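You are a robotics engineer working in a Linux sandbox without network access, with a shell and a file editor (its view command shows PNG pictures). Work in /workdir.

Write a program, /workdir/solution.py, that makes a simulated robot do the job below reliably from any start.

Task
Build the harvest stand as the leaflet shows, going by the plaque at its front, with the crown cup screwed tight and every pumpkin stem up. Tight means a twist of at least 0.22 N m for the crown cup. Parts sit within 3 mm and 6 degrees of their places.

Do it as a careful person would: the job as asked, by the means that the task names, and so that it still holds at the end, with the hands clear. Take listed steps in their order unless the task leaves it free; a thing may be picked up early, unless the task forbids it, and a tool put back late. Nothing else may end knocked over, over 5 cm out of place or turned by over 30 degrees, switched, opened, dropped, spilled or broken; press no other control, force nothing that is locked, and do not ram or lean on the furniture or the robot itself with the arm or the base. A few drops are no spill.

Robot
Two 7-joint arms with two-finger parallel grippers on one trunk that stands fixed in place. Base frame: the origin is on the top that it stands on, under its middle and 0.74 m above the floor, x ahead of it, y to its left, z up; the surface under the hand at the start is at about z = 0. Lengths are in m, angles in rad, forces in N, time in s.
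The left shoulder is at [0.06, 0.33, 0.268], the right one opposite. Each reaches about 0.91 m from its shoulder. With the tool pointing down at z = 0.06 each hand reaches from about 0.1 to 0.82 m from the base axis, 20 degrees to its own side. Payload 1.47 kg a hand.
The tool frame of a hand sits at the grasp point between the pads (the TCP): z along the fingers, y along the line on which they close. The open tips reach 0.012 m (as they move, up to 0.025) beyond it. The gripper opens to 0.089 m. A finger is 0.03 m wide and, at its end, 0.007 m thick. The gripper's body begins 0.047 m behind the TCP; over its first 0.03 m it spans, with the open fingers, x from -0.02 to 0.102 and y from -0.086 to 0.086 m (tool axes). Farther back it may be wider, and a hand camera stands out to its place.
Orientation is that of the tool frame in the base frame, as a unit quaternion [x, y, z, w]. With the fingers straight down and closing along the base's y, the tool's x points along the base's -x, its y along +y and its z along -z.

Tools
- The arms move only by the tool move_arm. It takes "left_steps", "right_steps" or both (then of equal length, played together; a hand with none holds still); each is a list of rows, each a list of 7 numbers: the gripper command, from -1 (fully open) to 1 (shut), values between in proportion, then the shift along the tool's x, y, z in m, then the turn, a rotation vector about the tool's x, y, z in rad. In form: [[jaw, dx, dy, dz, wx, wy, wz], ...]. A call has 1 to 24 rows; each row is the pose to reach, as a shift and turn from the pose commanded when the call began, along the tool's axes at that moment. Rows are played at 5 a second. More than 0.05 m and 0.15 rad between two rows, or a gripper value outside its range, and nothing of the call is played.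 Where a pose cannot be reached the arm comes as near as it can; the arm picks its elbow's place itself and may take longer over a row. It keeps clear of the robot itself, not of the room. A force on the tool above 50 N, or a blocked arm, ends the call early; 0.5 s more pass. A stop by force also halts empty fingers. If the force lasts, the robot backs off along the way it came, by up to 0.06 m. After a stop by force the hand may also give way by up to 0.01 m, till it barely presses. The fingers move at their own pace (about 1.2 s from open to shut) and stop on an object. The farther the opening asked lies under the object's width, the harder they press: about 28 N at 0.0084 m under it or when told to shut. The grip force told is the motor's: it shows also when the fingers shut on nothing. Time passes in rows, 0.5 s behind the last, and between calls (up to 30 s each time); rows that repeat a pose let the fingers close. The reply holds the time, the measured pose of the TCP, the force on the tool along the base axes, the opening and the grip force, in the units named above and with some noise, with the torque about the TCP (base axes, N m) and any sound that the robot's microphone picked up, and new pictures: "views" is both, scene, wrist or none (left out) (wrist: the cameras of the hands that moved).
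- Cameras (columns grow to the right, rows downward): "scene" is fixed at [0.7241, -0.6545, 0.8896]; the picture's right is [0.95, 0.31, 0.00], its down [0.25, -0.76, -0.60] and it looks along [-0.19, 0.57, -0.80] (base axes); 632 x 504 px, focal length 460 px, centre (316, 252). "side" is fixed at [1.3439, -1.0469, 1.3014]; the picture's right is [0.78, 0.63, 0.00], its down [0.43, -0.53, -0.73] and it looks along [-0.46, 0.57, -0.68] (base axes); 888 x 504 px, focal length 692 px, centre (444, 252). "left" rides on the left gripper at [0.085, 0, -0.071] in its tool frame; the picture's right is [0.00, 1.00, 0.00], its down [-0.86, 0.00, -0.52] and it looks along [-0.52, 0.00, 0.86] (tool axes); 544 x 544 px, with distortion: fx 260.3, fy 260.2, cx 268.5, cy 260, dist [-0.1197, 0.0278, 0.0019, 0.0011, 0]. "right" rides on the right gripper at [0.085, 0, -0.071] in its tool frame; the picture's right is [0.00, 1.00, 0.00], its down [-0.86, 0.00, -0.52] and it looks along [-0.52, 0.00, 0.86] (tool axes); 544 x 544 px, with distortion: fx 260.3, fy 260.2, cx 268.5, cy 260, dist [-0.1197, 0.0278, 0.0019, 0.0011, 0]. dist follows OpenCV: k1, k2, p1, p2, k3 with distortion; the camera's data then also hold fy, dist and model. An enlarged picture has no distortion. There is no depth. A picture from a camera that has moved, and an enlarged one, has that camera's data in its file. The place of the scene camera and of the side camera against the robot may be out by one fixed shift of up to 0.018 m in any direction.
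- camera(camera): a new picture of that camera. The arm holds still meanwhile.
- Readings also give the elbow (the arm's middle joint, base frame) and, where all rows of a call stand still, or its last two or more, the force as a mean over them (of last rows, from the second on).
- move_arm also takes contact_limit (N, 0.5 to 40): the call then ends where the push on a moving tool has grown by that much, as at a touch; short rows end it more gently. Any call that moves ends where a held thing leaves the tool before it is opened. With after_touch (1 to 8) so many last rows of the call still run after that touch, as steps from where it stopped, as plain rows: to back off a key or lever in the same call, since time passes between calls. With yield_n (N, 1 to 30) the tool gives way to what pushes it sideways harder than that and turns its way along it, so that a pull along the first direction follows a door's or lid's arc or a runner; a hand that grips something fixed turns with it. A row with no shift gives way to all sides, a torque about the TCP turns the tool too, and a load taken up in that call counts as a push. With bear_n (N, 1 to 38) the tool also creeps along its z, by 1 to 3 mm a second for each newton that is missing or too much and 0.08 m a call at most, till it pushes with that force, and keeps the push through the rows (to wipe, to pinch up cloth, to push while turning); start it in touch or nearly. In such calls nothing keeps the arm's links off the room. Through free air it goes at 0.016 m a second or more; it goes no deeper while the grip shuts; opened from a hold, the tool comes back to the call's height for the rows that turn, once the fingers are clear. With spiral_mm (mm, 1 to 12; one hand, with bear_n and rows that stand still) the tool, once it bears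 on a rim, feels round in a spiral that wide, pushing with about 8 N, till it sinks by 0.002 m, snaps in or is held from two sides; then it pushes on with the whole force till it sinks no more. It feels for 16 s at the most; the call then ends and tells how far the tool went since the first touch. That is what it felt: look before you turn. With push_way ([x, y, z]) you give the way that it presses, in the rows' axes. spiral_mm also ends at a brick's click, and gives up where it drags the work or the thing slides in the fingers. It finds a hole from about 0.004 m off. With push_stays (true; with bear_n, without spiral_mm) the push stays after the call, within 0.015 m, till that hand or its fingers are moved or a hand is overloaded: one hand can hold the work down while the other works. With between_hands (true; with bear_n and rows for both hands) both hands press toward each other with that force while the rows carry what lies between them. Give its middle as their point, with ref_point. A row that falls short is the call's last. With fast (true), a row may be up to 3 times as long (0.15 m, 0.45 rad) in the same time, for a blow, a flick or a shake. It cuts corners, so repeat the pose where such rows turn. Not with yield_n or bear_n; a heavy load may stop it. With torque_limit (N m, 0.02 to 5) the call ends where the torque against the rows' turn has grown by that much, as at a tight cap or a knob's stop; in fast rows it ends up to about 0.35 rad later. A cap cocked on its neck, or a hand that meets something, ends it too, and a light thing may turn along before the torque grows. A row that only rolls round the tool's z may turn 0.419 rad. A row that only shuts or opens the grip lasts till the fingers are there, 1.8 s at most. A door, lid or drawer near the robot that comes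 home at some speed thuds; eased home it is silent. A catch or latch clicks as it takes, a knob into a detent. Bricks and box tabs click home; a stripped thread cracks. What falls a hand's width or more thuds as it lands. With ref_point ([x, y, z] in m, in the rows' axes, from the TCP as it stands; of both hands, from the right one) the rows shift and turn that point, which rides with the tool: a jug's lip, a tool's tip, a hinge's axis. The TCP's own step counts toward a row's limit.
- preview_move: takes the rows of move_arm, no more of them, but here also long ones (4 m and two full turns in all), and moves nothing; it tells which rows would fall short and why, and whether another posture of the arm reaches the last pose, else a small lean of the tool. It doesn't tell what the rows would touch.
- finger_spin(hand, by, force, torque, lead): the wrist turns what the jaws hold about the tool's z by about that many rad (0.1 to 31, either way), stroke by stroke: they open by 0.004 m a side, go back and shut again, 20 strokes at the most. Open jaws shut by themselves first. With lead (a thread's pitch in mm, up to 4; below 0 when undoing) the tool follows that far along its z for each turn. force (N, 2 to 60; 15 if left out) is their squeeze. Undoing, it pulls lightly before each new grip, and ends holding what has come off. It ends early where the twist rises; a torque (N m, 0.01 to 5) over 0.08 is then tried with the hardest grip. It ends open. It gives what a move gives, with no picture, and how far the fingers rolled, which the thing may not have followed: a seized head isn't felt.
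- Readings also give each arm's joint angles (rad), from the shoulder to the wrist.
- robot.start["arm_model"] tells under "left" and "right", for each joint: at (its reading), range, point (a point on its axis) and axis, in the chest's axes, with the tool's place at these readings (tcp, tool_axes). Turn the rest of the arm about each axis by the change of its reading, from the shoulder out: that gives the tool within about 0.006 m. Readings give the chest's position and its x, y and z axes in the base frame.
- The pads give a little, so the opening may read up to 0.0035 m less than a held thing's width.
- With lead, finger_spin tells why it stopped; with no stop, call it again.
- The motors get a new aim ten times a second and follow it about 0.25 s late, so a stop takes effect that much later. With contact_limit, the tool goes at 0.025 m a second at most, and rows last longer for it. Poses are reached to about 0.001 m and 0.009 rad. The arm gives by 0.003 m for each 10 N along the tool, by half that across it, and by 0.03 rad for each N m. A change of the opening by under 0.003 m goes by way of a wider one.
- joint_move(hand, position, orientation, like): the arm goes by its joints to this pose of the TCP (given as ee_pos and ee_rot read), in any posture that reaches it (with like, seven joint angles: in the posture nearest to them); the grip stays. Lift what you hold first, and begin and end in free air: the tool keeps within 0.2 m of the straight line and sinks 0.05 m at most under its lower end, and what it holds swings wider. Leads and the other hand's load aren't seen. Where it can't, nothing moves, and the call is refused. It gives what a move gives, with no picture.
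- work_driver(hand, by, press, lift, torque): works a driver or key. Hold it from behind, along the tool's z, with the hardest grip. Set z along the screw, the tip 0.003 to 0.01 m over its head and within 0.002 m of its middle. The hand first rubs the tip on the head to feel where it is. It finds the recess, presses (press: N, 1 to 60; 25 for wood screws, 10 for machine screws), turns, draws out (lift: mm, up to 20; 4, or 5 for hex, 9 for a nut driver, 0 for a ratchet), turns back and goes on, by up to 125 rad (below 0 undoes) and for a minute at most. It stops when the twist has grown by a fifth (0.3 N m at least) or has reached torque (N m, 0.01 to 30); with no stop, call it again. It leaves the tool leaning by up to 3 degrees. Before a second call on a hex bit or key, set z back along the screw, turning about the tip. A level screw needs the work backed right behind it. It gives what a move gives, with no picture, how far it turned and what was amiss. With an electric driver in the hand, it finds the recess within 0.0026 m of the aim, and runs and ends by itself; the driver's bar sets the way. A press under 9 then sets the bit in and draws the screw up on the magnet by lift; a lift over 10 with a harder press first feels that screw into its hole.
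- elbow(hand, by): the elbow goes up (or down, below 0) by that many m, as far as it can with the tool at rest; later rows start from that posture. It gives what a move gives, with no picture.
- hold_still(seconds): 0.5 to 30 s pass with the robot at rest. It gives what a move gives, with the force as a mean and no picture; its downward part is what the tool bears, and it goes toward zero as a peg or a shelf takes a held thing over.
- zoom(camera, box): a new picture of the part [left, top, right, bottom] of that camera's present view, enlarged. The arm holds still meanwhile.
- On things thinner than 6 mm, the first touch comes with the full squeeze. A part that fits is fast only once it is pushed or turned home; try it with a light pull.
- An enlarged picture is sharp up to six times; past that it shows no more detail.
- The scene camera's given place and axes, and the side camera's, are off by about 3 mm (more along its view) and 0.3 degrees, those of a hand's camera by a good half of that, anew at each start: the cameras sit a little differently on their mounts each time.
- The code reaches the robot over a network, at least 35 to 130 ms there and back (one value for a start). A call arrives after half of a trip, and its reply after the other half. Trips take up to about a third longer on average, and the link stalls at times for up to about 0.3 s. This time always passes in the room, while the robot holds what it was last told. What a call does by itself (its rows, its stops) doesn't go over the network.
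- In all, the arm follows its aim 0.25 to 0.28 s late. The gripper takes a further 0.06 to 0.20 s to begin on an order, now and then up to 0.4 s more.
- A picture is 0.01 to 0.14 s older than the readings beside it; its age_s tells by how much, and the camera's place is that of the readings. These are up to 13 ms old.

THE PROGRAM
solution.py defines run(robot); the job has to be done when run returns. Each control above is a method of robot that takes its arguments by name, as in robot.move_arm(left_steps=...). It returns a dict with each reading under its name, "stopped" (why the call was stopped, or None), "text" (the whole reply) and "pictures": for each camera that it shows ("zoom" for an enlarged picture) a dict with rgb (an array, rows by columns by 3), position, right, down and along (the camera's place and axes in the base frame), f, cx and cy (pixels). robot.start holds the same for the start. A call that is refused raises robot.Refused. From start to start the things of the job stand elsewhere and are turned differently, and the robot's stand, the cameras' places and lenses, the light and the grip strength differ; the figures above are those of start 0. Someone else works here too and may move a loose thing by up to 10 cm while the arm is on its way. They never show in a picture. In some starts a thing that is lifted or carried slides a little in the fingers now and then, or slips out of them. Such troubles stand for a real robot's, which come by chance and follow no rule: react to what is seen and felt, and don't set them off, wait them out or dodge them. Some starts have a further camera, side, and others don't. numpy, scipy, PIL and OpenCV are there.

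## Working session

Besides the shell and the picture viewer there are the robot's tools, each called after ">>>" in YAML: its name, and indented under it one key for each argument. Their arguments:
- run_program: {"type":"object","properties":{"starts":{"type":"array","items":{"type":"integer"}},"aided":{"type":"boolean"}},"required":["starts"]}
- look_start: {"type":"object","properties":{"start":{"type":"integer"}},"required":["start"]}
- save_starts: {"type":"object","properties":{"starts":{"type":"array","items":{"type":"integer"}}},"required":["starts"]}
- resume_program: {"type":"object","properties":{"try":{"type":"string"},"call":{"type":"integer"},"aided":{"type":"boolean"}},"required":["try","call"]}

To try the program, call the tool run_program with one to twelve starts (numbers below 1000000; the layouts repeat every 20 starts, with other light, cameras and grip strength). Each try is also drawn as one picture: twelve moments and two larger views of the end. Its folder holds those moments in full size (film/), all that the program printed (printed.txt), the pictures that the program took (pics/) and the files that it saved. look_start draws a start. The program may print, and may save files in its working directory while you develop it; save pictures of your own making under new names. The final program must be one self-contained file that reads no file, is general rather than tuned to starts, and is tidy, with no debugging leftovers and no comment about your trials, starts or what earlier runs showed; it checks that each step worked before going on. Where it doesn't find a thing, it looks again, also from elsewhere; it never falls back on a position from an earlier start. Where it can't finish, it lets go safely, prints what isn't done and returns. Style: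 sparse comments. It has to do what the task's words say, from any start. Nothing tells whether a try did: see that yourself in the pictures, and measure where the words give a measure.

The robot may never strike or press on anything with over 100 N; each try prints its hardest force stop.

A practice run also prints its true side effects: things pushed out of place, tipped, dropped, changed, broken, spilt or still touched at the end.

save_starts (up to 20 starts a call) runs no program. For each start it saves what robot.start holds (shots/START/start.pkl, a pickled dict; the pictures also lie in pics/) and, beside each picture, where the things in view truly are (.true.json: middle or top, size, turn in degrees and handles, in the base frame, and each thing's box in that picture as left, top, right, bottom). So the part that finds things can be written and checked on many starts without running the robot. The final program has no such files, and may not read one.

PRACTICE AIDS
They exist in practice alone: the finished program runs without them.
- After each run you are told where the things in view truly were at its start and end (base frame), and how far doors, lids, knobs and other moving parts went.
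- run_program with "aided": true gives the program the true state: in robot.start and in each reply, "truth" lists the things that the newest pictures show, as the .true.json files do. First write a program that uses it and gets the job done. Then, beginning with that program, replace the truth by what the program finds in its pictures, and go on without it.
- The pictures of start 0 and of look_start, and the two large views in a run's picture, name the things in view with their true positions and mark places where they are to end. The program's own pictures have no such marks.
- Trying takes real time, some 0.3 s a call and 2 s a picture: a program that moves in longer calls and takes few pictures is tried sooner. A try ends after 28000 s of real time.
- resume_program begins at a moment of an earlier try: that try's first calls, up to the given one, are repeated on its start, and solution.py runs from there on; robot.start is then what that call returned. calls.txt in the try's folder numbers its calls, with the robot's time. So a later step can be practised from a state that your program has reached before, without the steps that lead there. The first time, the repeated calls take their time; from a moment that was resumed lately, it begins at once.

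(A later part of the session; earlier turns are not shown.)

```bash
cd /workdir && ls && wc -l src/*.py && cat dev/mk.sh && cat src/7_job.py
```

```text
dev
pics
runs
shots
solution.py
src
start0
  102 src/1_geom.py
  101 src/2_kit.py
  520 src/3_view.py
  183 src/4_arm.py
   86 src/5_plan.py
  325 src/6_bench.py
  393 src/7_job.py
 1710 total
cd /workdir
if [ "$1" = final ]; then cat src/*.py | grep -v '#DBG' > solution.py; else cat src/*.py $@ dev/hook.py > solution.py; fi
python3 -c "import solution"
# ---------------------------------------------------------------- the job

ATTEMPTS = 14
RIGHTING_TILTS = np.linspace(-0.6, 1.1, 13)
PITCH_MM = 1.25
TIGHTENING, PROOF = 0.45, 0.27      # N m: asked of the wrist, and then to be measured on the cup


@dataclass(eq=False)
class Step:
    """A place of the leaflet: seat is in the frame of the part under it, which is met entry above the seat."""
    kind: Kind
    under: "Step" = None
    seat: np.ndarray = None
    entry: float = 0.0
    part: Part = None
    tries: int = 0

    @property
    def support(self):
        return self.under.part

    @property
    def goal(self):
        return self.support.pose @ pose(self.seat)


def leaflet(base):
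    """The steps of the leaflet in their order; the rings are counted from the plaque."""
    def in_rings(kind, plate, first):
        return [Step(kind, plate, distance * heading(bearing) + plate.kind.floor * UP, plate.kind.ring_height)
                for bearing, distance, _ in plate.kind.rings[first::2]]

    def inside(kind, holders):
        return [Step(kind, h, h.kind.floor * UP, h.kind.height - h.kind.floor) for h in holders]

    def on_post(kind, z):
        return [Step(kind, base, z * UP, (STUD_TOP if kind is CROWN else POST_TOP) - z)]

    pots, deck, crown = in_rings(POT, base, 1), on_post(DECK, 0.119), on_post(CROWN, 0.1925)
    cups = in_rings(CUP, deck[0], 1)
    return (pots + inside(PLUG, pots) + in_rings(WHITE, base, 0) + on_post(LONG, BASE_TOP) + deck
            + cups + inside(CANDLE, cups) + in_rings(ORANGE, deck[0], 0)
            + on_post(SHORT, 0.143) + crown + inside(ORANGE, crown))


class Builder(Bench):
    def __init__(self, robot):
        super().__init__(robot)
        self.steps = leaflet(Step(BASE))
        self.busy = None

    # ---- choosing a grip

    def best_yaw(self, arm, part, T, tilt, spare, rise):
        """The cost and the hand's yaw for holding the part where it stands at T."""
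        kind, foot = part.kind, T[:3, 3]
        body = hand_points(kind.width + spare)
        cylinders = [c for c in self.obstacles(part)
                     if c[4] > foot[2] + 0.012 and (norm(c[:2] - foot[:2]) > 0.01 or c[2] < 0.012)]
        yaws = yaw_of(T) + np.arange(0, 2 * PI, PI / 2 if kind.is_square else PI / 18)
        return min((self.awkwardness(arm, grip_pose(kind, foot, yaw, tilt), body, cylinders, rise)
                    + 0.1 * abs(wrap(yaw - arm.bearing(foot))), yaw) for yaw in yaws)

    def plan(self, part, step):
        """The arm, its tilt and its yaws at both ends that suit a step best."""
        options = []
        for arm, tilt in product(self.arms, part.kind.tilts):
            pick_cost, pick_yaw = self.best_yaw(arm, part, part.pose, tilt, 0.022, 0.12)
            place_cost, place_yaw = self.best_yaw(arm, part, step.goal, tilt, 0.012, step.entry + 0.05)
            cost = pick_cost + place_cost + 2 * abs(tilt) + norm((part.foot - arm.shoulder)[:2])
            options.append((cost, arm, tilt, pick_yaw, place_yaw))
        return min(options, key=lambda option: option[0])[1:]

    def plan_spot(self, arm, part, tilt):
        """The cost, a place where a part has stood and the hand's yaw for setting this one down there."""
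        kind, cylinders = part.kind, self.obstacles(part)
        body = hand_points(kind.width + 0.02)
        cramped = [max(kind.radius + 0.02 - clearance(spot[None] - UP, cylinders), 0) / 0.005 for spot in self.spots]
        options = [(crowding ** 2 + self.awkwardness(arm, grip_pose(kind, spot, yaw, tilt), body, cylinders, 0.1), spot, yaw)
                   for crowding, spot in zip(cramped, self.spots) if crowding < min(cramped) + 2
                   for yaw in np.arange(0, 2 * PI, PI / 9)]
        return min(options, key=lambda option: option[0])

    def plan_righting(self, part):
        """The arm, grip, width and final tilt that get a stray part into the clear, and as upright as can be."""
        kind, axis, hull = part.kind, part.pose[:3, 2], apply(part.pose, part.kind.hull)
        centre = apply(part.pose, min(kind.pinch, kind.middle[2] + 0.013) * UP)
        ground = self.obstacles(part) + [(0.0, 0.0, 2.0, 0.0, MAT_TOP)]
        tall = [c for c in ground if c[4] > centre[2] + 0.08]
        side = min(part.pose[:3, :2].T, key=lambda v: abs(v[2])) if kind.is_square else np.cross(UP, axis)
        yaws = np.arctan2(side[1], side[0]) + np.arange(0, 2 * PI, PI / 2 if kind.is_square else PI / 12)
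        options = []
        for arm in self.arms:
            end_costs = np.array([self.plan_spot(arm, part, tilt)[0] for tilt in RIGHTING_TILTS])
            for yaw, tilt in product(yaws, RIGHTING_TILTS):
                across = heading(yaw + PI / 2)
                width, skew = np.ptp(hull @ across), np.arcsin(min(abs(axis @ across), 1))
                middle = centre + ((hull @ across).min() + width / 2 - centre @ across) * across
                grip = hand_pose(middle, yaw, tilt) @ pose([0, 0, -PAD])
                body = np.vstack([hand_points(width), hand_points(width + 0.014)])
                points = apply(grip, body)
                lift = max((ceiling(points, ground, 0.001) + 0.002 - points[:, 2]).max(), 0)
                lean = np.arctan2(axis @ heading(yaw), axis[2]) + tilt - RIGHTING_TILTS
                costs = np.minimum(end_costs, 30) + 14 * ramp(np.arccos(np.cos(lean) * np.cos(skew)), 0.1, PI) ** 0.5
                cost = (costs.min() + (lift / 0.007) ** 2 + 8 * np.sin(2 * skew) ** 2 + 99 * (width > OPEN - 0.012)
                        + self.awkwardness(arm, grip, body, tall, 0.1) + 0.5 * abs(tilt))
                options.append((cost, arm, raised(grip, min(lift, 0.02)), width, RIGHTING_TILTS[costs.argmin()]))
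        dbg("   righting cost", float(min(o[0] for o in options)))  #DBG
        return min(options, key=lambda option: option[0])[1:]

    # ---- handling

    def measure_held(self, arm):
        """Measures how the part lies between the fingers."""
        kind = self.held.kind
        view = arm.look(bounds(kind, arm.tool @ self.in_hand, 0.016))
        T, match = find_held(view, kind, view.tool @ self.in_hand)
        change = inverse(view.tool @ self.in_hand) @ T  #DBG
        dbg("   held", change[:3, 3] * 1000, np.degrees(turn_of(change)), match, arm.gap * 1000)  #DBG
        self.in_hand = inverse(view.tool) @ T

    def pick(self, arm, part, yaw, tilt):
        kind = part.kind
        turn = yaw - yaw_of(part.pose)
        arm.opening = kind.width + 0.022
        hover = kind.height - kind.pinch + 0.028 + 0.012 * (kind is DECK)
        self.travel(arm, raised(grip_pose(kind, part.foot, yaw, tilt), hover + 0.06))
        part.pose, match = pinpoint([self.look_at(arm, part, 0.03)], kind, part.pose, 0.018)
        dbg("  far", match)  #DBG
        if match > 0.45:
            arm.move(raised(grip_pose(kind, part.foot, yaw, tilt), hover))
            part.pose, match = pinpoint([self.look_at(arm, part, 0.014)], kind, part.pose)
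        dbg("  pick", part.foot * 1000, match)  #DBG
        if match <= 0.45:
            raise Trouble(f"the {kind.name} is not where it was")
        if kind.is_square:
            yaw = yaw_of(part.pose) + turn
        grip = grip_pose(kind, part.foot, yaw, tilt)
        arm.move(raised(grip, hover), grip, contact_limit=5)
        arm.grip(kind.width)
        dbg("   gap", arm.gap * 1000, float(arm.read("finger_force")), (inverse(grip) @ arm.tool)[:3, 3] * 1000, arm.read("ft_force"))  #DBG
        self.held, part.support = part, None
        self.in_hand = pose(apply(inverse(arm.tool), part.foot) * [1, 0, 1], turn_of(inverse(grip) @ upright(0, 0, 0, yaw)))
        arm.move(raised(arm.tool, 0.004), raised(arm.tool, 0.02))
        self.measure_held(arm)

    def sight_support(self, arm, step):
        """Measures the part that is to carry the held one."""
        support = step.support
        view = self.look_at(arm, support, points=apply(support.pose, POST_END) if step.kind in ON_POST else None)
        T, match = fit([view], support.kind, support.pose, on_table(support.kind) * [0.3, 0.3, 0, 0, 0, 0.05])
        dbg("   support", (apply(T, step.seat) - step.goal[:3, 3])[:2] * 1000, np.degrees(yaw_of(inverse(support.pose) @ T)), match, len(outline(view, support.kind, T)[0]))  #DBG
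        if match < 0.5:
            raise Trouble(f"the {support.kind.name} is not where it was")
        self.shift(support, T)

    def lower(self, arm, step, seated):
        """Lowers the held part to its seat, feeling for the bore where it goes over the post."""
        def above():
            return arm.tool[2, 3] - seated[2, 3]

        support, end = step.support, -0.001
        if support.kind in (POT, CROWN):
            lowest = apply(seated, hand_points(arm.gap))[:, 2].min()
            end = max(end, support.foot[2] + support.kind.height + 0.001 - lowest)
        heights = np.r_[np.arange(step.entry - 0.002, end + 0.003, -0.02), end + 0.003, end + 0.001, end, end]
        on_post = step.kind in ON_POST
        arm.play([raised(seated, height) for height in heights], contact_limit=6 if on_post else 4)
        dbg("   down", (arm.tool - seated)[:3, 3] * 1000, arm.read("ft_force"))  #DBG
        deep_enough = 0.0095 if step.kind is CROWN else end + 0.004
        for _ in range(3 * on_post):
            if above() > deep_enough:
                arm.play([arm.tool] * 3, bear_n=8, spiral_mm=3, push_way=(-arm.tool[2, :3]).tolist())
                dbg("   spiral", (arm.tool - seated)[:3, 3] * 1000, LOG[-1][2]["stopped"])  #DBG
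            if above() > deep_enough:
                arm.play([raised(arm.tool, height - above()) for height in heights[-4:]], contact_limit=6)
                dbg("   down", (arm.tool - seated)[:3, 3] * 1000, arm.read("ft_force"))  #DBG
        if above() > deep_enough:
            raise Trouble(f"the {step.kind.name} did not go down to its seat")
        if not on_post:
            arm.settle(raised(seated, above()), self.in_hand[:3, 3], 0.0006)

    def place(self, arm, step, yaw):
        part, kind = self.held, step.kind
        turn = upright(0, 0, 0, yaw - yaw_of(step.goal))

        def aim(height):
            return raised(step.goal @ turn @ inverse(self.in_hand), height)

        aside = 0.13 * heading(yaw + arm.side * PI / 2) if kind is DECK else -0.045 * kind.is_square * heading(yaw)
        self.travel(arm, pose(aside) @ aim(step.entry + (0.07 if kind is CROWN else 0.05)))
        self.sight_support(arm, step)
        self.measure_held(arm)
        if kind.is_square:
            arm.move(aim(step.entry + 0.05), aim(step.entry + 0.02))
        arm.move(aim(step.entry + 0.003), contact_limit=4)
        self.measure_held(arm)
        arm.settle(aim(step.entry + 0.002), self.in_hand[:3, 3], 0.0004 if kind.is_square else 0.0008)
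        self.lower(arm, step, aim(0.0))
        if kind is CROWN:
            self.screw(arm, step)
        self.release(arm)
        part.support, part.pose = step.support, step.goal

    def release(self, arm):
        kind = self.held.kind
        arm.set_opening(max(kind.width + 0.012, arm.loaded * (arm.gap + 0.012)))
        self.held = None
        arm.move(raised(arm.tool, 0.02), raised(arm.tool, kind.height - kind.pinch + 0.06 + 0.06 * (kind is DECK)))

    def set_down(self, arm, tilt):
        """Sets the held part down in a free place, from where it has to be found anew."""
        part = self.held
        _, spot, yaw = self.plan_spot(arm, part, tilt)
        T = hand_pose([0, 0, 0], yaw, tilt)
        lowest = apply(T, np.vstack([apply(self.in_hand, part.kind.hull), hand_points(arm.gap)]))[:, 2].min()
        T = pose(spot - [*apply(T @ self.in_hand, part.kind.middle)[:2], lowest]) @ T
        self.travel(arm, raised(T, 0.08))
        arm.play([raised(T, height) for height in (0.01, 0.004, 0.0, -0.003, -0.003)], contact_limit=4)
        dbg("   set down", spot * 1000, np.degrees([yaw, tilt]), (arm.tool - T)[:3, 3] * 1000, arm.read("ft_force"))  #DBG
        part.pose = arm.tool @ self.in_hand
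        self.release(arm)
        self.lose(part)
        self.examine(part.kind, part.pose)

    def right(self, part):
        """Takes up a part that has fallen or is in the way, and stands it in a free place."""
        arm, grip, width, tilt = self.plan_righting(part)
        dbg("RIGHT", part.kind.name, arm.name, grip[:3, 3] * 1000, np.degrees(hand_angles(grip)), np.degrees(tilt), width * 1000)  #DBG
        self.busy = arm, part
        arm.opening = width + 0.014
        self.travel(arm, raised(grip, 0.14))
        arm.play([raised(grip, height) for height in (0.03, 0.01, 0.003, 0.0, 0.0)], contact_limit=4)
        dbg("   at", (arm.tool - grip)[:3, 3] * 1000, arm.read("ft_force"))  #DBG
        if arm.tool[2, 3] > grip[2, 3] + 0.012:
            raise arm.mishap(grip, "met something")
        arm.move(raised(arm.tool, 0.001))
        arm.grip(width, 0.005)
        dbg("   gap", arm.gap * 1000, arm.read("ft_force"))  #DBG
        self.held, self.in_hand = part, inverse(arm.tool) @ part.pose
        arm.move(raised(arm.tool, 0.03), contact_limit=12)
        self.set_down(arm, tilt)

    def screw(self, arm, step):
        """Starts the crown cup on its thread, runs it down, and measures the twist that it then holds."""
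        axis = step.goal
        arm.play([axis @ upright(0, 0, 0, -0.1 * k) @ inverse(axis) @ arm.tool for k in range(1, 13)], bear_n=4)
        dbg("   started", (arm.tool @ self.in_hand - axis)[:3, 3] * 1000, LOG[-1][2]["stopped"])  #DBG
        foot = np.r_[axis[:2, 3], axis[2, 3] + 0.007]
        arm.set_opening(CROWN.width + 0.012)
        for _ in range(8):
            arm.swing(grip_pose(CROWN, foot, arm.bearing(foot), 0.0))
            reply = arm.call("finger_spin", hand=arm.name, by=15, lead=PITCH_MM, torque=TIGHTENING)
            dbg("   spin", reply["stopped"], reply.get("fingers rolled"), (arm.tool @ self.in_hand - axis)[:3, 3] * 1000)  #DBG
            foot[2] = max(foot[2] - 0.003, axis[2, 3])
            if reply["stopped"] and self.twist(arm) >= PROOF:
                return
        raise GiveUp("the crown cup did not come tight")

    @staticmethod
    def twist(arm):
        """The twist that the crown cup bears in a grip light enough for a calm reading."""
        arm.set_opening(CROWN.width - 0.006)
        twists = [0.0, 0.0]
        while len(twists) < 12 and min(twists[-2:]) < PROOF:
            arm.play([arm.tool @ upright(0, 0, 0, 0.02)])
            twists.append(arm.read("ft_torque")[2])
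        dbg("   twist", np.array(twists), float(arm.read("finger_force")))  #DBG
        arm.set_opening(CROWN.width + 0.012)
        return min(twists[-2:])

    # ---- steps

    def is_done(self, step):
        return step.part in self.parts and step.part.support is not None

    def check(self, step, within):
        """Leaves a part that stands too far from its place to be picked up again."""
        part = step.part
        dbg("   check", part.kind.name, (part.pose - step.goal)[:2, 3] * 1000, np.degrees(yaw_of(inverse(step.goal) @ part.pose)))  #DBG
        if step.kind not in (PLUG, *ON_POST) and not self.carries(part) and norm((part.pose - step.goal)[:2, 3]) > within:
            part.support = step.part = None

    def install(self, part, step):
        arm, tilt, pick_yaw, place_yaw = self.plan(part, step)
        dbg(step.kind.name, arm.name, "tilt", tilt, np.degrees(wrap(np.array([pick_yaw, place_yaw]))))  #DBG
        self.busy = arm, part
        self.pick(arm, part, pick_yaw, tilt)
        self.place(arm, step, place_yaw)
        T, match = pinpoint([self.look_at(arm, part, 0.02)], part.kind, part.pose)
        dbg("   placed", float(match))  #DBG
        if match > 0.4:
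            part.pose = T
        elif step.kind not in ON_POST:
            raise Trouble(f"the {part.kind.name} does not stand in its place")
        step.part = part
        self.check(step, min(0.0015 + 0.0002 * step.tries, 0.0025))

    def lose(self, part):
        self.parts.remove(part)
        self.set_leads(part.foot)

    def recover(self):
        """Rises clear after a trouble, frees the hand, and looks at how things stand."""
        arm, part = self.busy
        if self.held:
            part.pose = arm.tool @ self.in_hand
        near_stand = self.off_stand(part.foot) < 0.08
        arm.call("hold_still", seconds=1.0)
        if not arm.loaded:
            self.held = None
            arm.set_opening(max(arm.gap, part.kind.width + 0.012))
        arm.play([raised(arm.tool, np.clip(HIGH - arm.tool[2, 3], 0, 0.1))])
        if self.held:
            self.set_down(arm, hand_angles(arm.tool)[1])
        elif part in self.parts:
            self.lose(part)
        self.busy = None
        if near_stand:
            self.review()

    def review(self):
        """Looks the stand over."""
        self.search(self.base.foot, 0.18 if any(self.missing().values()) else 0.14)
        for step in filter(self.is_done, self.steps):
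            self.check(step, 0.0027)

    def advance(self, step):
        """Does the next thing that a step needs."""
        part = self.find(step.kind)
        strays = [other for kind in KIT for other in self.loose(kind)
                  if other.fallen or other is not part and self.off_stand(other.foot) < 0 and not self.is_seated(other)]
        if strays:
            self.right(max(strays, key=lambda stray: stray.foot[2]))
        elif step.support in self.parts:
            self.install(part, step)
        self.busy = None

    def is_seated(self, part):
        return any(step.kind is part.kind and step.support and norm(step.goal[:3, 3] - part.foot) < 0.012 for step in self.steps)

    def work_through(self, steps):
        """Does the steps in their order, until a look at the stand shows them all done."""
        while True:
            step = next((step for step in steps if not self.is_done(step)), steps[-1])
            step.tries += 1
            if step.tries > ATTEMPTS:
                raise GiveUp(f"the {step.kind.name} could not be set in its place")
            try:
                if self.busy:
                    self.recover()
                elif not self.is_done(step):
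                    self.advance(step)
                else:
                    self.review()
                    if all(map(self.is_done, steps)):
                        return
            except Trouble as trouble:
                print(f"{trouble}; trying again")
                dbg("TROUBLE", str(trouble))  #DBG

    def build(self):
        self.survey()
        self.confirm_plaque(self.arms[-1])
        self.steps[0].under.part = self.base
        for kind in KIT:
            self.find(kind)
        self.work_through(self.steps[:[step.kind for step in self.steps].index(DECK)])
        self.work_through(self.steps)

    def let_go(self, arm):
        """Frees a hand, as gently as it can be done, and takes it away from the work."""
        if arm.loaded:
            with suppress(Trouble):
                self.set_down(arm, hand_angles(arm.tool)[1])
        with suppress(Trouble):
            if arm.loaded:
                arm.play([raised(arm.tool, -arm.tool[2, 3])], contact_limit=4)
                self.release(arm)
            self.held = None
            self.park(arm)


def run(robot):
    builder = Builder(robot)
    try:
        builder.build()
    except (GiveUp, Trouble, robot.Refused) as reason:
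        undone = [step.kind.name for step in builder.steps if not builder.is_done(step)]
        print(f"Stopping, as {reason}. Not in place: {', '.join(undone) or 'nothing that was seen'}.")
    for arm in sorted(builder.arms, key=lambda arm: arm.tool[2, 3] - arm.loaded):
        builder.let_go(arm)
```

```bash
cd /workdir && cat src/6_bench.py src/5_plan.py
```

```text
# ---------------------------------------------------------------- the bench

MOUNT_SPREAD = np.array([0.003, 0.003, 0.004, 0.004, 0.004, 0.004])
NARROWING = (0.006, 0.004, 0.003, 0.002, 0.001, 0.0006, 0.0004)
POST_END = lathe((0.03, 0.16), (0.03, 0.215))


def dbg(*a):  #DBG
    print(len(globals().get("LOG", [])) - 1, *[np.round(x, 2).tolist() if isinstance(x, (np.ndarray, float)) else x for x in a], file=open("dbg.txt", "a"))  #DBG
class Bench:
    """What stands where, and how to get about and look at it."""

    def __init__(self, robot):
        self.robot = robot
        readings = dict(robot.start)
        self.arms = [Arm(robot, readings, name) for name in ("left", "right")]
        self.parts = []
        self.base = None
        self.clutter = None
        self.held = None
        self.in_hand = None
        self.spots = []
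        self.leads = []

    def loose(self, kind):
        return [part for part in self.parts if part.kind is kind and part.support is None]

    def missing(self):
        return {kind: n - sum(part.kind is kind for part in self.parts) for kind, n in KIT.items()}

    def shift(self, part, T):
        """Notes a new pose for a part and for all that it carries."""
        change = T @ inverse(part.pose)
        part.pose = T
        for other in self.parts:
            if other.support is part:
                self.shift(other, change @ other.pose)

    def carries(self, part):
        return any(other.support is part for other in self.parts)

    def off_stand(self, point):
        return norm((point - self.base.foot)[:2]) - BASE.radius

    def obstacles(self, without=None):
        return [c for part in self.parts if part not in (without, self.held) for c in part.cylinders()]

    def nearer_arm(self, point):
        return min(self.arms, key=lambda arm: abs(norm((point - arm.shoulder)[:2]) - 0.45))

    def awkwardness(self, arm, T, body, cylinders, rise=0.0):
        """A cost for a pose that is cramped, or is hard to reach there or that much higher."""
        robot = [MAST] + [(*a.shoulder[:2], *((0.065, 0.0, 0.34) if a is arm else (0.13, 0.0, 0.7))) for a in self.arms]
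        points = np.vstack([apply(T, body), arm.wrist(T)[0] + WRIST])
        tight = max(0.0, 0.02 - clearance(points, robot + cylinders)) / 0.008
        buried = np.clip((self.clutter.at(points) - points[:, 2]).max() / 0.01, 0, 10) if self.clutter else 0.0
        strain = max(arm.strain(T), arm.strain(raised(T, rise)))
        tried = sum(np.exp(-(norm((T - P)[:2, 3]) / 0.08) ** 2 - 5 * np.sum((T - P)[:3, :3] ** 2)) for P in arm.mishaps)
        return tight ** 2 + buried + 2 * strain + 20 * (strain > 1) + 2 * tried

    # ---- moving

    def park(self, arm, swing=0.55):
        bearing = arm.side * swing
        self.glide(arm, hand_pose(arm.shoulder * [1, 1, 0] + 0.39 * heading(bearing) + HIGH * UP, bearing))

    def travel(self, arm, T):
        """Takes the other arm out of the way and goes to T."""
        other = next(a for a in self.arms if a is not arm)
        crowded = min(norm((P[:3, 3] - other.shoulder)[:2]) for P in (T, arm.tool)) < 0.4
        swing = min(PI / 2, 1.7 + other.side * wrap(yaw_of(self.base.pose), 2 * PI / 3)) if crowded else 0.55
        if other.side * other.bearing(other.tool[:3, 3]) < swing - 0.05 or other.tool[2, 3] < 0.3:
            self.park(other, swing)
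        self.glide(arm, T)

    def glide(self, arm, T):
        """Goes up, across and down to T, over whatever stands in the way."""
        way = arm.crossing(arm.tool, T)
        heights = np.full(len(way), HIGH)
        if self.clutter:
            body = hand_points(max(arm.gap, arm.opening))
            if self.held:
                body = np.vstack([body, bounds(self.held.kind, self.in_hand)[::3], self.in_hand[:3, 3]])
            for k, P in enumerate(way):
                points = np.vstack([apply(P, body), arm.wrist(P)[0] + WRIST])
                tops = np.maximum(ceiling(points, self.obstacles(), 0.03), self.clutter.at(points))
                heights[k] = min((np.maximum(tops, 0.07) + 0.03 - points[:, 2]).max(), HIGH)
        heights = np.maximum(maximum_filter1d(heights, 2 * HOP + 1), np.linspace(arm.tool[2, 3], T[2, 3], len(way)))
        heights = np.minimum(np.maximum.accumulate(heights), np.maximum.accumulate(heights[::-1])[::-1])
        if heights[0] > arm.tool[2, 3] + 0.005:
            arm.move(raised(way[0], heights[0]))
        for P, height in zip(way[HOP::HOP], heights[HOP::HOP]):
            arm.swing(raised(P, height))
        if heights[-1] > T[2, 3] + 0.002:
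            arm.move(T)

    def viewpoint(self, arm, target, yaw, height, standoff):
        """An easy pose with the camera about standoff from the target in the direction yaw."""
        def place(turn, extra, tilt):
            eye = [target[0], target[1], height] + (standoff + extra) * heading(yaw + turn)
            return hand_pose(eye, yaw + turn, tilt) @ pose(-arm.camera[:3, 3])

        def cost(option):
            turn, extra, tilt = option
            return 1.5 * self.awkwardness(arm, place(*option), body, self.obstacles()) + abs(turn) + 5 * abs(extra) + tilt

        body = hand_points(OPEN)
        return place(*min(product(np.arange(-12, 13) * 0.25, (-0.04, 0, 0.05, 0.1, 0.15), (0, 0.2, 0.4)), key=cost))

    # ---- looking

    def look_at(self, arm, part, margin=0.01, points=None):
        view = arm.look(bounds(part.kind, part.pose, margin) if points is None else points)
        return self.hide_others(view, part)

    def hide_others(self, view, part):
        view.hiders = []
        for other in self.parts:
            if other is self.held:
                other.pose = view.tool @ self.in_hand
            if other is not part:
                view.hiders += [(x, y, r + 0.001, low + 0.002, high) for x, y, r, low, high in other.cylinders()
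                                if high > part.foot[2] + 0.008]
        return view

    def calibrate(self, arm):
        """Measures the hand camera's seat and colour cast, and the base, from three sides of the post."""
        bearing = arm.bearing(self.base.foot)
        self.travel(arm, hand_pose(self.base.foot + HIGH * UP, bearing - arm.side * 2.0))
        score, guess = find_rings(arm.look(), BASE, self.base.foot, 0.14, 0.0)
        if score < 0.4:
            return False
        views = []
        for turn in (2.0, 0.0, -2.0):
            arm.swing(hand_pose(guess[:3, 3] + 0.255 * UP, bearing - arm.side * turn))
            views += [arm.look(apply(guess, POST_END)), arm.look(bounds(BASE, guess))]
        results = []
        for third in range(3):
            for view in views:
                view.mount = np.eye(4)
            turned = guess @ upright(0, 0, 0, third * 2 * PI / 3)
            results.append((*fit(views, BASE, turned, on_table(BASE), NARROWING, MOUNT_SPREAD), views[0].mount))
        self.base.pose, match, mount = max(results, key=lambda result: result[1])
        dbg("calib", arm.name, score, np.array([r[1] for r in results]), self.base.foot * 1000, np.degrees(yaw_of(self.base.pose)), mount[:3, 3] * 1000, turn_of(mount) * 1000)  #DBG
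        if match < 0.6:
            return False
        plate = apply(self.base.pose, circle(0.04, BASE_TOP))
        colour = np.median([view.sample(view.project(plate)) for view in views[1::2]], (0, 1))
        arm.mount, arm.cast = mount, -np.diff(np.log(colour + 8))
        return True

    def spot_base(self, views):
        _, T = max((find_rings(view, BASE, [0.45, 0.0], 0.45, 0.0) for view in views), key=lambda found: found[0])
        return T

    def register(self, views, centre, reach):
        """Adds the parts that the pictures show and that are still missing."""
        missing = self.missing()
        found = [(score + (kind is DECK), kind, T) for kind in KIT if missing[kind]
                 for score, T in find_upright(views, kind, centre, reach) if score > 0.55]
        for score, kind, T in sorted(found, key=lambda f: -f[0]):
            free = all(norm((T[:3, 3] - p.foot)[:2]) > 0.8 * (kind.radius + p.kind.radius) for p in self.parts)
            if missing[kind] and free:
                missing[kind] -= 1
                self.parts.append(Part(kind, T))

    @staticmethod
    def scan(arm):
        first = arm.look()
        arm.move(pose([-0.035, 0, 0]) @ arm.tool)
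        return stereo_points(arm.look(), first)

    def beside_base(self, side):
        return self.base.foot + 0.31 * heading(yaw_of(self.base.pose) + side * PI / 2)

    def survey(self):
        """Finds the base, the parts on both sides of it, and whatever else stands about."""
        scene = View(self.robot.start["pictures"]["scene"])
        self.base = Part(BASE, self.spot_base([scene] + [arm.lens for arm in self.arms]))
        self.parts = [self.base]
        for arm in self.arms:
            self.glide(arm, raised(arm.tool, max(HIGH - arm.tool[2, 3], 0)))
        points = []
        for arm in self.arms:
            for _ in range(3):
                if self.calibrate(arm):
                    break
                self.travel(arm, self.viewpoint(arm, [0.45, 0.0], 0.0, 0.48, 0.1))
                self.base.pose = self.spot_base([arm.look(), View(arm.call("camera", camera="scene")["pictures"]["scene"])])
            else:
                raise GiveUp("the base of the stand was not found")
            front = yaw_of(self.base.pose)
            arm.room_behind = max((arm.shoulder - other.shoulder) @ heading(front) for other in self.arms)
            self.travel(arm, self.viewpoint(arm, self.base.foot, front + arm.side * 0.6, 0.42, 0.1))
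            points.append(self.scan(arm))
            target, views = self.beside_base(arm.side), []
            for turn in (-1.0, 0.3):
                self.travel(arm, self.viewpoint(arm, target, front + arm.side * turn, 0.45, 0.1))
                views.append(arm.look(target + circle(0.22, 0.05)))
                points.append(self.scan(arm))
            self.register(views, target, 0.27)
        self.clutter = Clutter(np.vstack(points), self.parts)
        self.spots = [part.foot for part in self.parts if part.kind not in (BASE, PLUG, LONG, SHORT)]
        self.set_leads(self.beside_base(1))
        dbg("missing", [k.name for k, n in self.missing().items() if n])  #DBG

    def confirm_plaque(self, arm):
        """The rings and the square post single out a front; the dark plaque has to be there."""
        for turn in (0.0, 0.4, -0.4):
            self.travel(arm, self.viewpoint(arm, self.base.foot, yaw_of(self.base.pose) + turn, 0.33, 0.27))
            rim = BASE.radius * heading(np.linspace(-0.6, 0.6, 48))
            rim = apply(self.base.pose, rim + np.linspace(0.006, 0.018, 7)[:, None, None] * UP)
            view = arm.look(rim.reshape(-1, 3))
            shade = view.sample(view.project(rim))[..., 2]
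            ratio = np.median(shade[:, 18:30]) / np.median(np.delete(shade, np.s_[12:36], 1))
            dbg("plaque", float(ratio))  #DBG
            if ratio < 0.7:
                return
        raise GiveUp("the plaque was not found")

    # ---- looking again

    def look_round(self, centre, reach):
        """Pictures of all within reach of centre, from three sides."""
        arm, views = self.nearer_arm(centre), []
        arm.opening = OPEN
        for yaw in arm.bearing(centre) + np.array([-1.8, 0.0, 1.8]):
            self.travel(arm, self.viewpoint(arm, centre, yaw, 0.39, 0.11))
            views.append(arm.look(centre + lathe((reach, -0.02), (reach, 0.02))))
        return views

    def find_stand(self, views):
        """Brings the pose of the stand up to date, going by all that shows of it."""
        stand = [part for part in self.parts if part is self.base or part.support]
        for reach, step, turn in ((0.12, 0.003, 0.07), (0.004, 0.0004, 0.005)):
            shifts = level_shifts(reach, step)
            turns = [about(self.base.foot, k * turn * UP) for k in range(-8, 9)]
            scores = np.zeros((len(turns), len(shifts)))
            for part, view in product(stand, views):
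                self.hide_others(view, part)
                scores += [likeness(view, part.kind, R @ part.pose, shifts, step / 2) for R in turns]
            k, n = np.unravel_index(scores.argmax(), scores.shape)
            self.shift(self.base, pose(shifts[n]) @ turns[k] @ self.base.pose)
            dbg("   stand", shifts[n] * 1000, np.degrees(yaw_of(turns[k])), scores.max() / len(stand) / 3)  #DBG

    def take_stock(self, views, centre, reach):
        """Measures the uncovered parts near centre anew, and forgets those that are gone."""
        for part in sorted(self.parts, key=lambda part: -part.foot[2]):
            if part is self.base or part.support and part.kind in ON_POST or self.carries(part):
                continue
            under_deck = self.off_stand(part.foot) < 0 and any(
                p.kind is DECK and p.support and p.foot[2] > part.foot[2] for p in self.parts)
            clear = [view for view in views if len(outline(self.hide_others(view, part), part.kind, part.pose)[0]) > 50]
            if under_deck or len(clear) < 2 or norm((part.foot - centre)[:2]) > reach:
                continue
            before = part.foot  #DBG
            part.pose, match = pinpoint(clear, part.kind, part.pose)
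            dbg("   stock", part.kind.name, part.foot * 1000, (part.foot - before)[:2] * 1000, len(clear), float(match))  #DBG
            if match < 0.45:
                self.parts.remove(part)

    def hide_known(self, views):
        for view in views:
            view.hiders = [(x, y, r - 0.001, low + 0.002, high - 0.002) for x, y, r, low, high in self.obstacles()]
        return views

    def glimpses(self, views, kind, centre, reach):
        """Poses at which the pictures may show a missing part."""
        for score, T in find_upright(self.hide_known(views), kind, centre, reach):
            if score > (0.25 if kind.rings else 0.55) and all(norm(T[:3, 3] - part.foot) > 0.025 for part in self.parts):
                yield T
        if not kind.rings:
            places = resting_places(views, kind, centre, reach, self.obstacles())
            for score, T in find_fallen(views, kind, places)[:3]:
                dbg("   glimpse", kind.name, apply(T, kind.middle) * 1000, score)  #DBG
                if score > 0.8 * kind.doubt:
                    yield T

    def examine(self, kind, T):
        """Takes a close look, and notes the part if it is there."""
        part, middle = Part(kind, T), apply(T, kind.middle)
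        views = self.hide_known(self.look_round(middle, max(kind.radius, kind.height / 2) + 0.025))
        if kind.rings:
            part.pose, score = fit(views, kind, T, np.diag([0.01, 0.01, 0.01, 0.05, 0.05, 0.1]), NARROWING[:5])
        else:
            score, part.pose = find_fallen(views, kind, middle + cube_shifts(4, 0.003))[0]
        dbg("   examined", kind.name, apply(part.pose, kind.middle) * 1000, np.degrees(np.arccos(min(part.pose[2, 2], 1))), score)  #DBG
        globals().get("NOTES", []).append((len(globals().get("LOG", [])) - 1, kind.name, T, self.obstacles(), part.pose, score))  #DBG
        if score < kind.doubt:
            return
        if kind.is_square and part.pose[2, 2] < 0:
            part.pose = part.pose @ about(kind.middle, [PI, 0, 0])
        if not part.fallen:
            level = upright(*apply(part.pose, kind.middle) - kind.middle, yaw_of(part.pose))
            part.pose = sweep(views, kind, [level], cube_shifts(4, 0.0007))[0][1]
        self.parts.append(part)

    def search(self, centre, reach=0.18):
        """Looks round centre and brings the list of parts up to date."""
        centre = np.r_[centre[:2], 0.04]
        views = self.look_round(centre, reach)
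        if self.off_stand(centre) < 0:
            self.find_stand(views)
        self.take_stock(views, centre, reach - 0.03)
        for kind in KIT:
            for T in self.glimpses(views, kind, centre, reach) if self.missing()[kind] else ():
                self.examine(kind, T)
                if not self.missing()[kind]:
                    break

    def set_leads(self, last_seen):
        """Lists places to search, all over the table and the nearest first."""
        places = apply(self.base.pose, list(product((-0.12, 0.1), np.linspace(-0.48, 0.48, 5), [0.0])))
        places = [p for p in places if norm((p - self.nearer_arm(p).shoulder)[:2]) < 0.85]
        self.leads = [last_seen, *sorted(places, key=lambda p: norm((p - last_seen)[:2])), self.base.foot]

    def find(self, kind):
        """The loose part of this kind that is nearest to the stand, once none of its kind is missing."""
        while self.missing()[kind]:
            if not self.leads:
                raise GiveUp(f"a {kind.name} is nowhere to be seen")
            self.search(self.leads.pop(0))
        return min(self.loose(kind), key=lambda part: self.off_stand(part.foot))


# ---------------------------------------------------------------- keeping clear

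WRIST = circle(0.05, -0.05, 8)
MAST = (-0.03, 0.0, 0.07, 0.0, 1.0)


@dataclass(eq=False)
class Part:
    kind: Kind
    pose: np.ndarray
    support: "Part" = None

    @property
    def foot(self):
        return self.pose[:3, 3]

    @property
    def fallen(self):
        return self.pose[2, 2] < np.cos(0.18)

    def cylinders(self):
        """Upright cylinders (x, y, radius, bottom, top) that hold the part."""
        if self.fallen:
            heights = apply(self.pose, self.kind.hull)[:, 2]
            spine = apply(self.pose, np.outer(np.linspace(0.014, self.kind.height - 0.014, 4), UP))
            return [(x, y, self.kind.radius, heights.min(), heights.max()) for x, y, _ in spine]
        x, y, z = self.foot
        body = [(x, y, self.kind.radius, z, z + self.kind.height)]
        if self.kind is BASE:
            return body + [(x, y, 0.010, z, z + POST_TOP), (x, y, 0.004, z, z + STUD_TOP)]
        return body + [(x, y, 0.018, z, z + 0.024)] * (self.kind is DECK)


def bounds(kind, T, margin=0.0):
    return apply(T, lathe((kind.radius + margin, -margin / 2), (kind.radius + margin, kind.height + margin / 2)))


@cache
def hand_points(gap):
    """Points over the hand, its camera and the wrist, in the tool frame."""
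    boxes = [*gripper_boxes(gap),
             ([-0.030, -0.052, -0.11], [0.030, 0.052, -0.09]), ([-0.056, -0.020, -0.11], [-0.030, 0.020, -0.08]),
             ([0.074, -0.013, -0.09], [0.108, 0.013, -0.062]), ([0.045, -0.006, -0.10], [0.060, 0.006, -0.09])]
    clouds = [lathe((0.041, -0.13), (0.045, -0.17), (0.05, -0.21), (0.05, -0.28))[::3]]
    for low, high in boxes:
        axes = [np.linspace(a, b, int((b - a) / 0.025) + 2) for a, b in zip(low, high)]
        clouds.append(np.stack(np.meshgrid(*axes), -1).reshape(-1, 3))
    return np.vstack(clouds)


def clearance(points, cylinders):
    c = np.array(cylinders)
    aside = norm(points[:, None, :2] - c[:, :2]) - c[:, 2]
    return np.maximum(aside, points[:, 2:] - c[:, 4]).min()


def ceiling(points, cylinders, margin):
    c = np.array(cylinders)
    return ((norm(points[:, None, :2] - c[:, :2]) < c[:, 2] + margin) * c[:, 4]).max(1)


class Clutter:
    """A height map of what stands about and is not of the kit, such as the leaflet."""
    STEP, CORNER, SIZE = 0.01, np.array([-0.4, -1.0]), 200

    def __init__(self, points, parts):
        points = points[(points[:, 2] > 0.03) & (points[:, 2] < 0.3)]
        for part in parts:
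            points = points[norm((points - part.foot)[:, :2]) > part.kind.radius + 0.03]
        heights, counts = np.zeros((2, self.SIZE, self.SIZE))
        np.maximum.at(heights, self.cells(points), points[:, 2])
        np.add.at(counts, self.cells(points), 1)
        flanks = -2.5 * np.maximum(norm(ground_grid([0, 0], 0.12, self.STEP, 0.0)) - 0.025, 0)
        self.heights = grey_dilation(heights * (counts > 5), structure=flanks)

    def cells(self, points):
        return tuple(np.clip(np.round((points[:, :2] - self.CORNER) / self.STEP).astype(int), 0, self.SIZE - 1).T)

    def at(self, points):
        return self.heights[self.cells(points)]


def grip_pose(kind, foot, yaw, tilt):
    return hand_pose(foot + (kind.pinch + 0.01 * abs(tilt)) * UP, yaw, tilt) @ pose([0, 0, -PAD])
```

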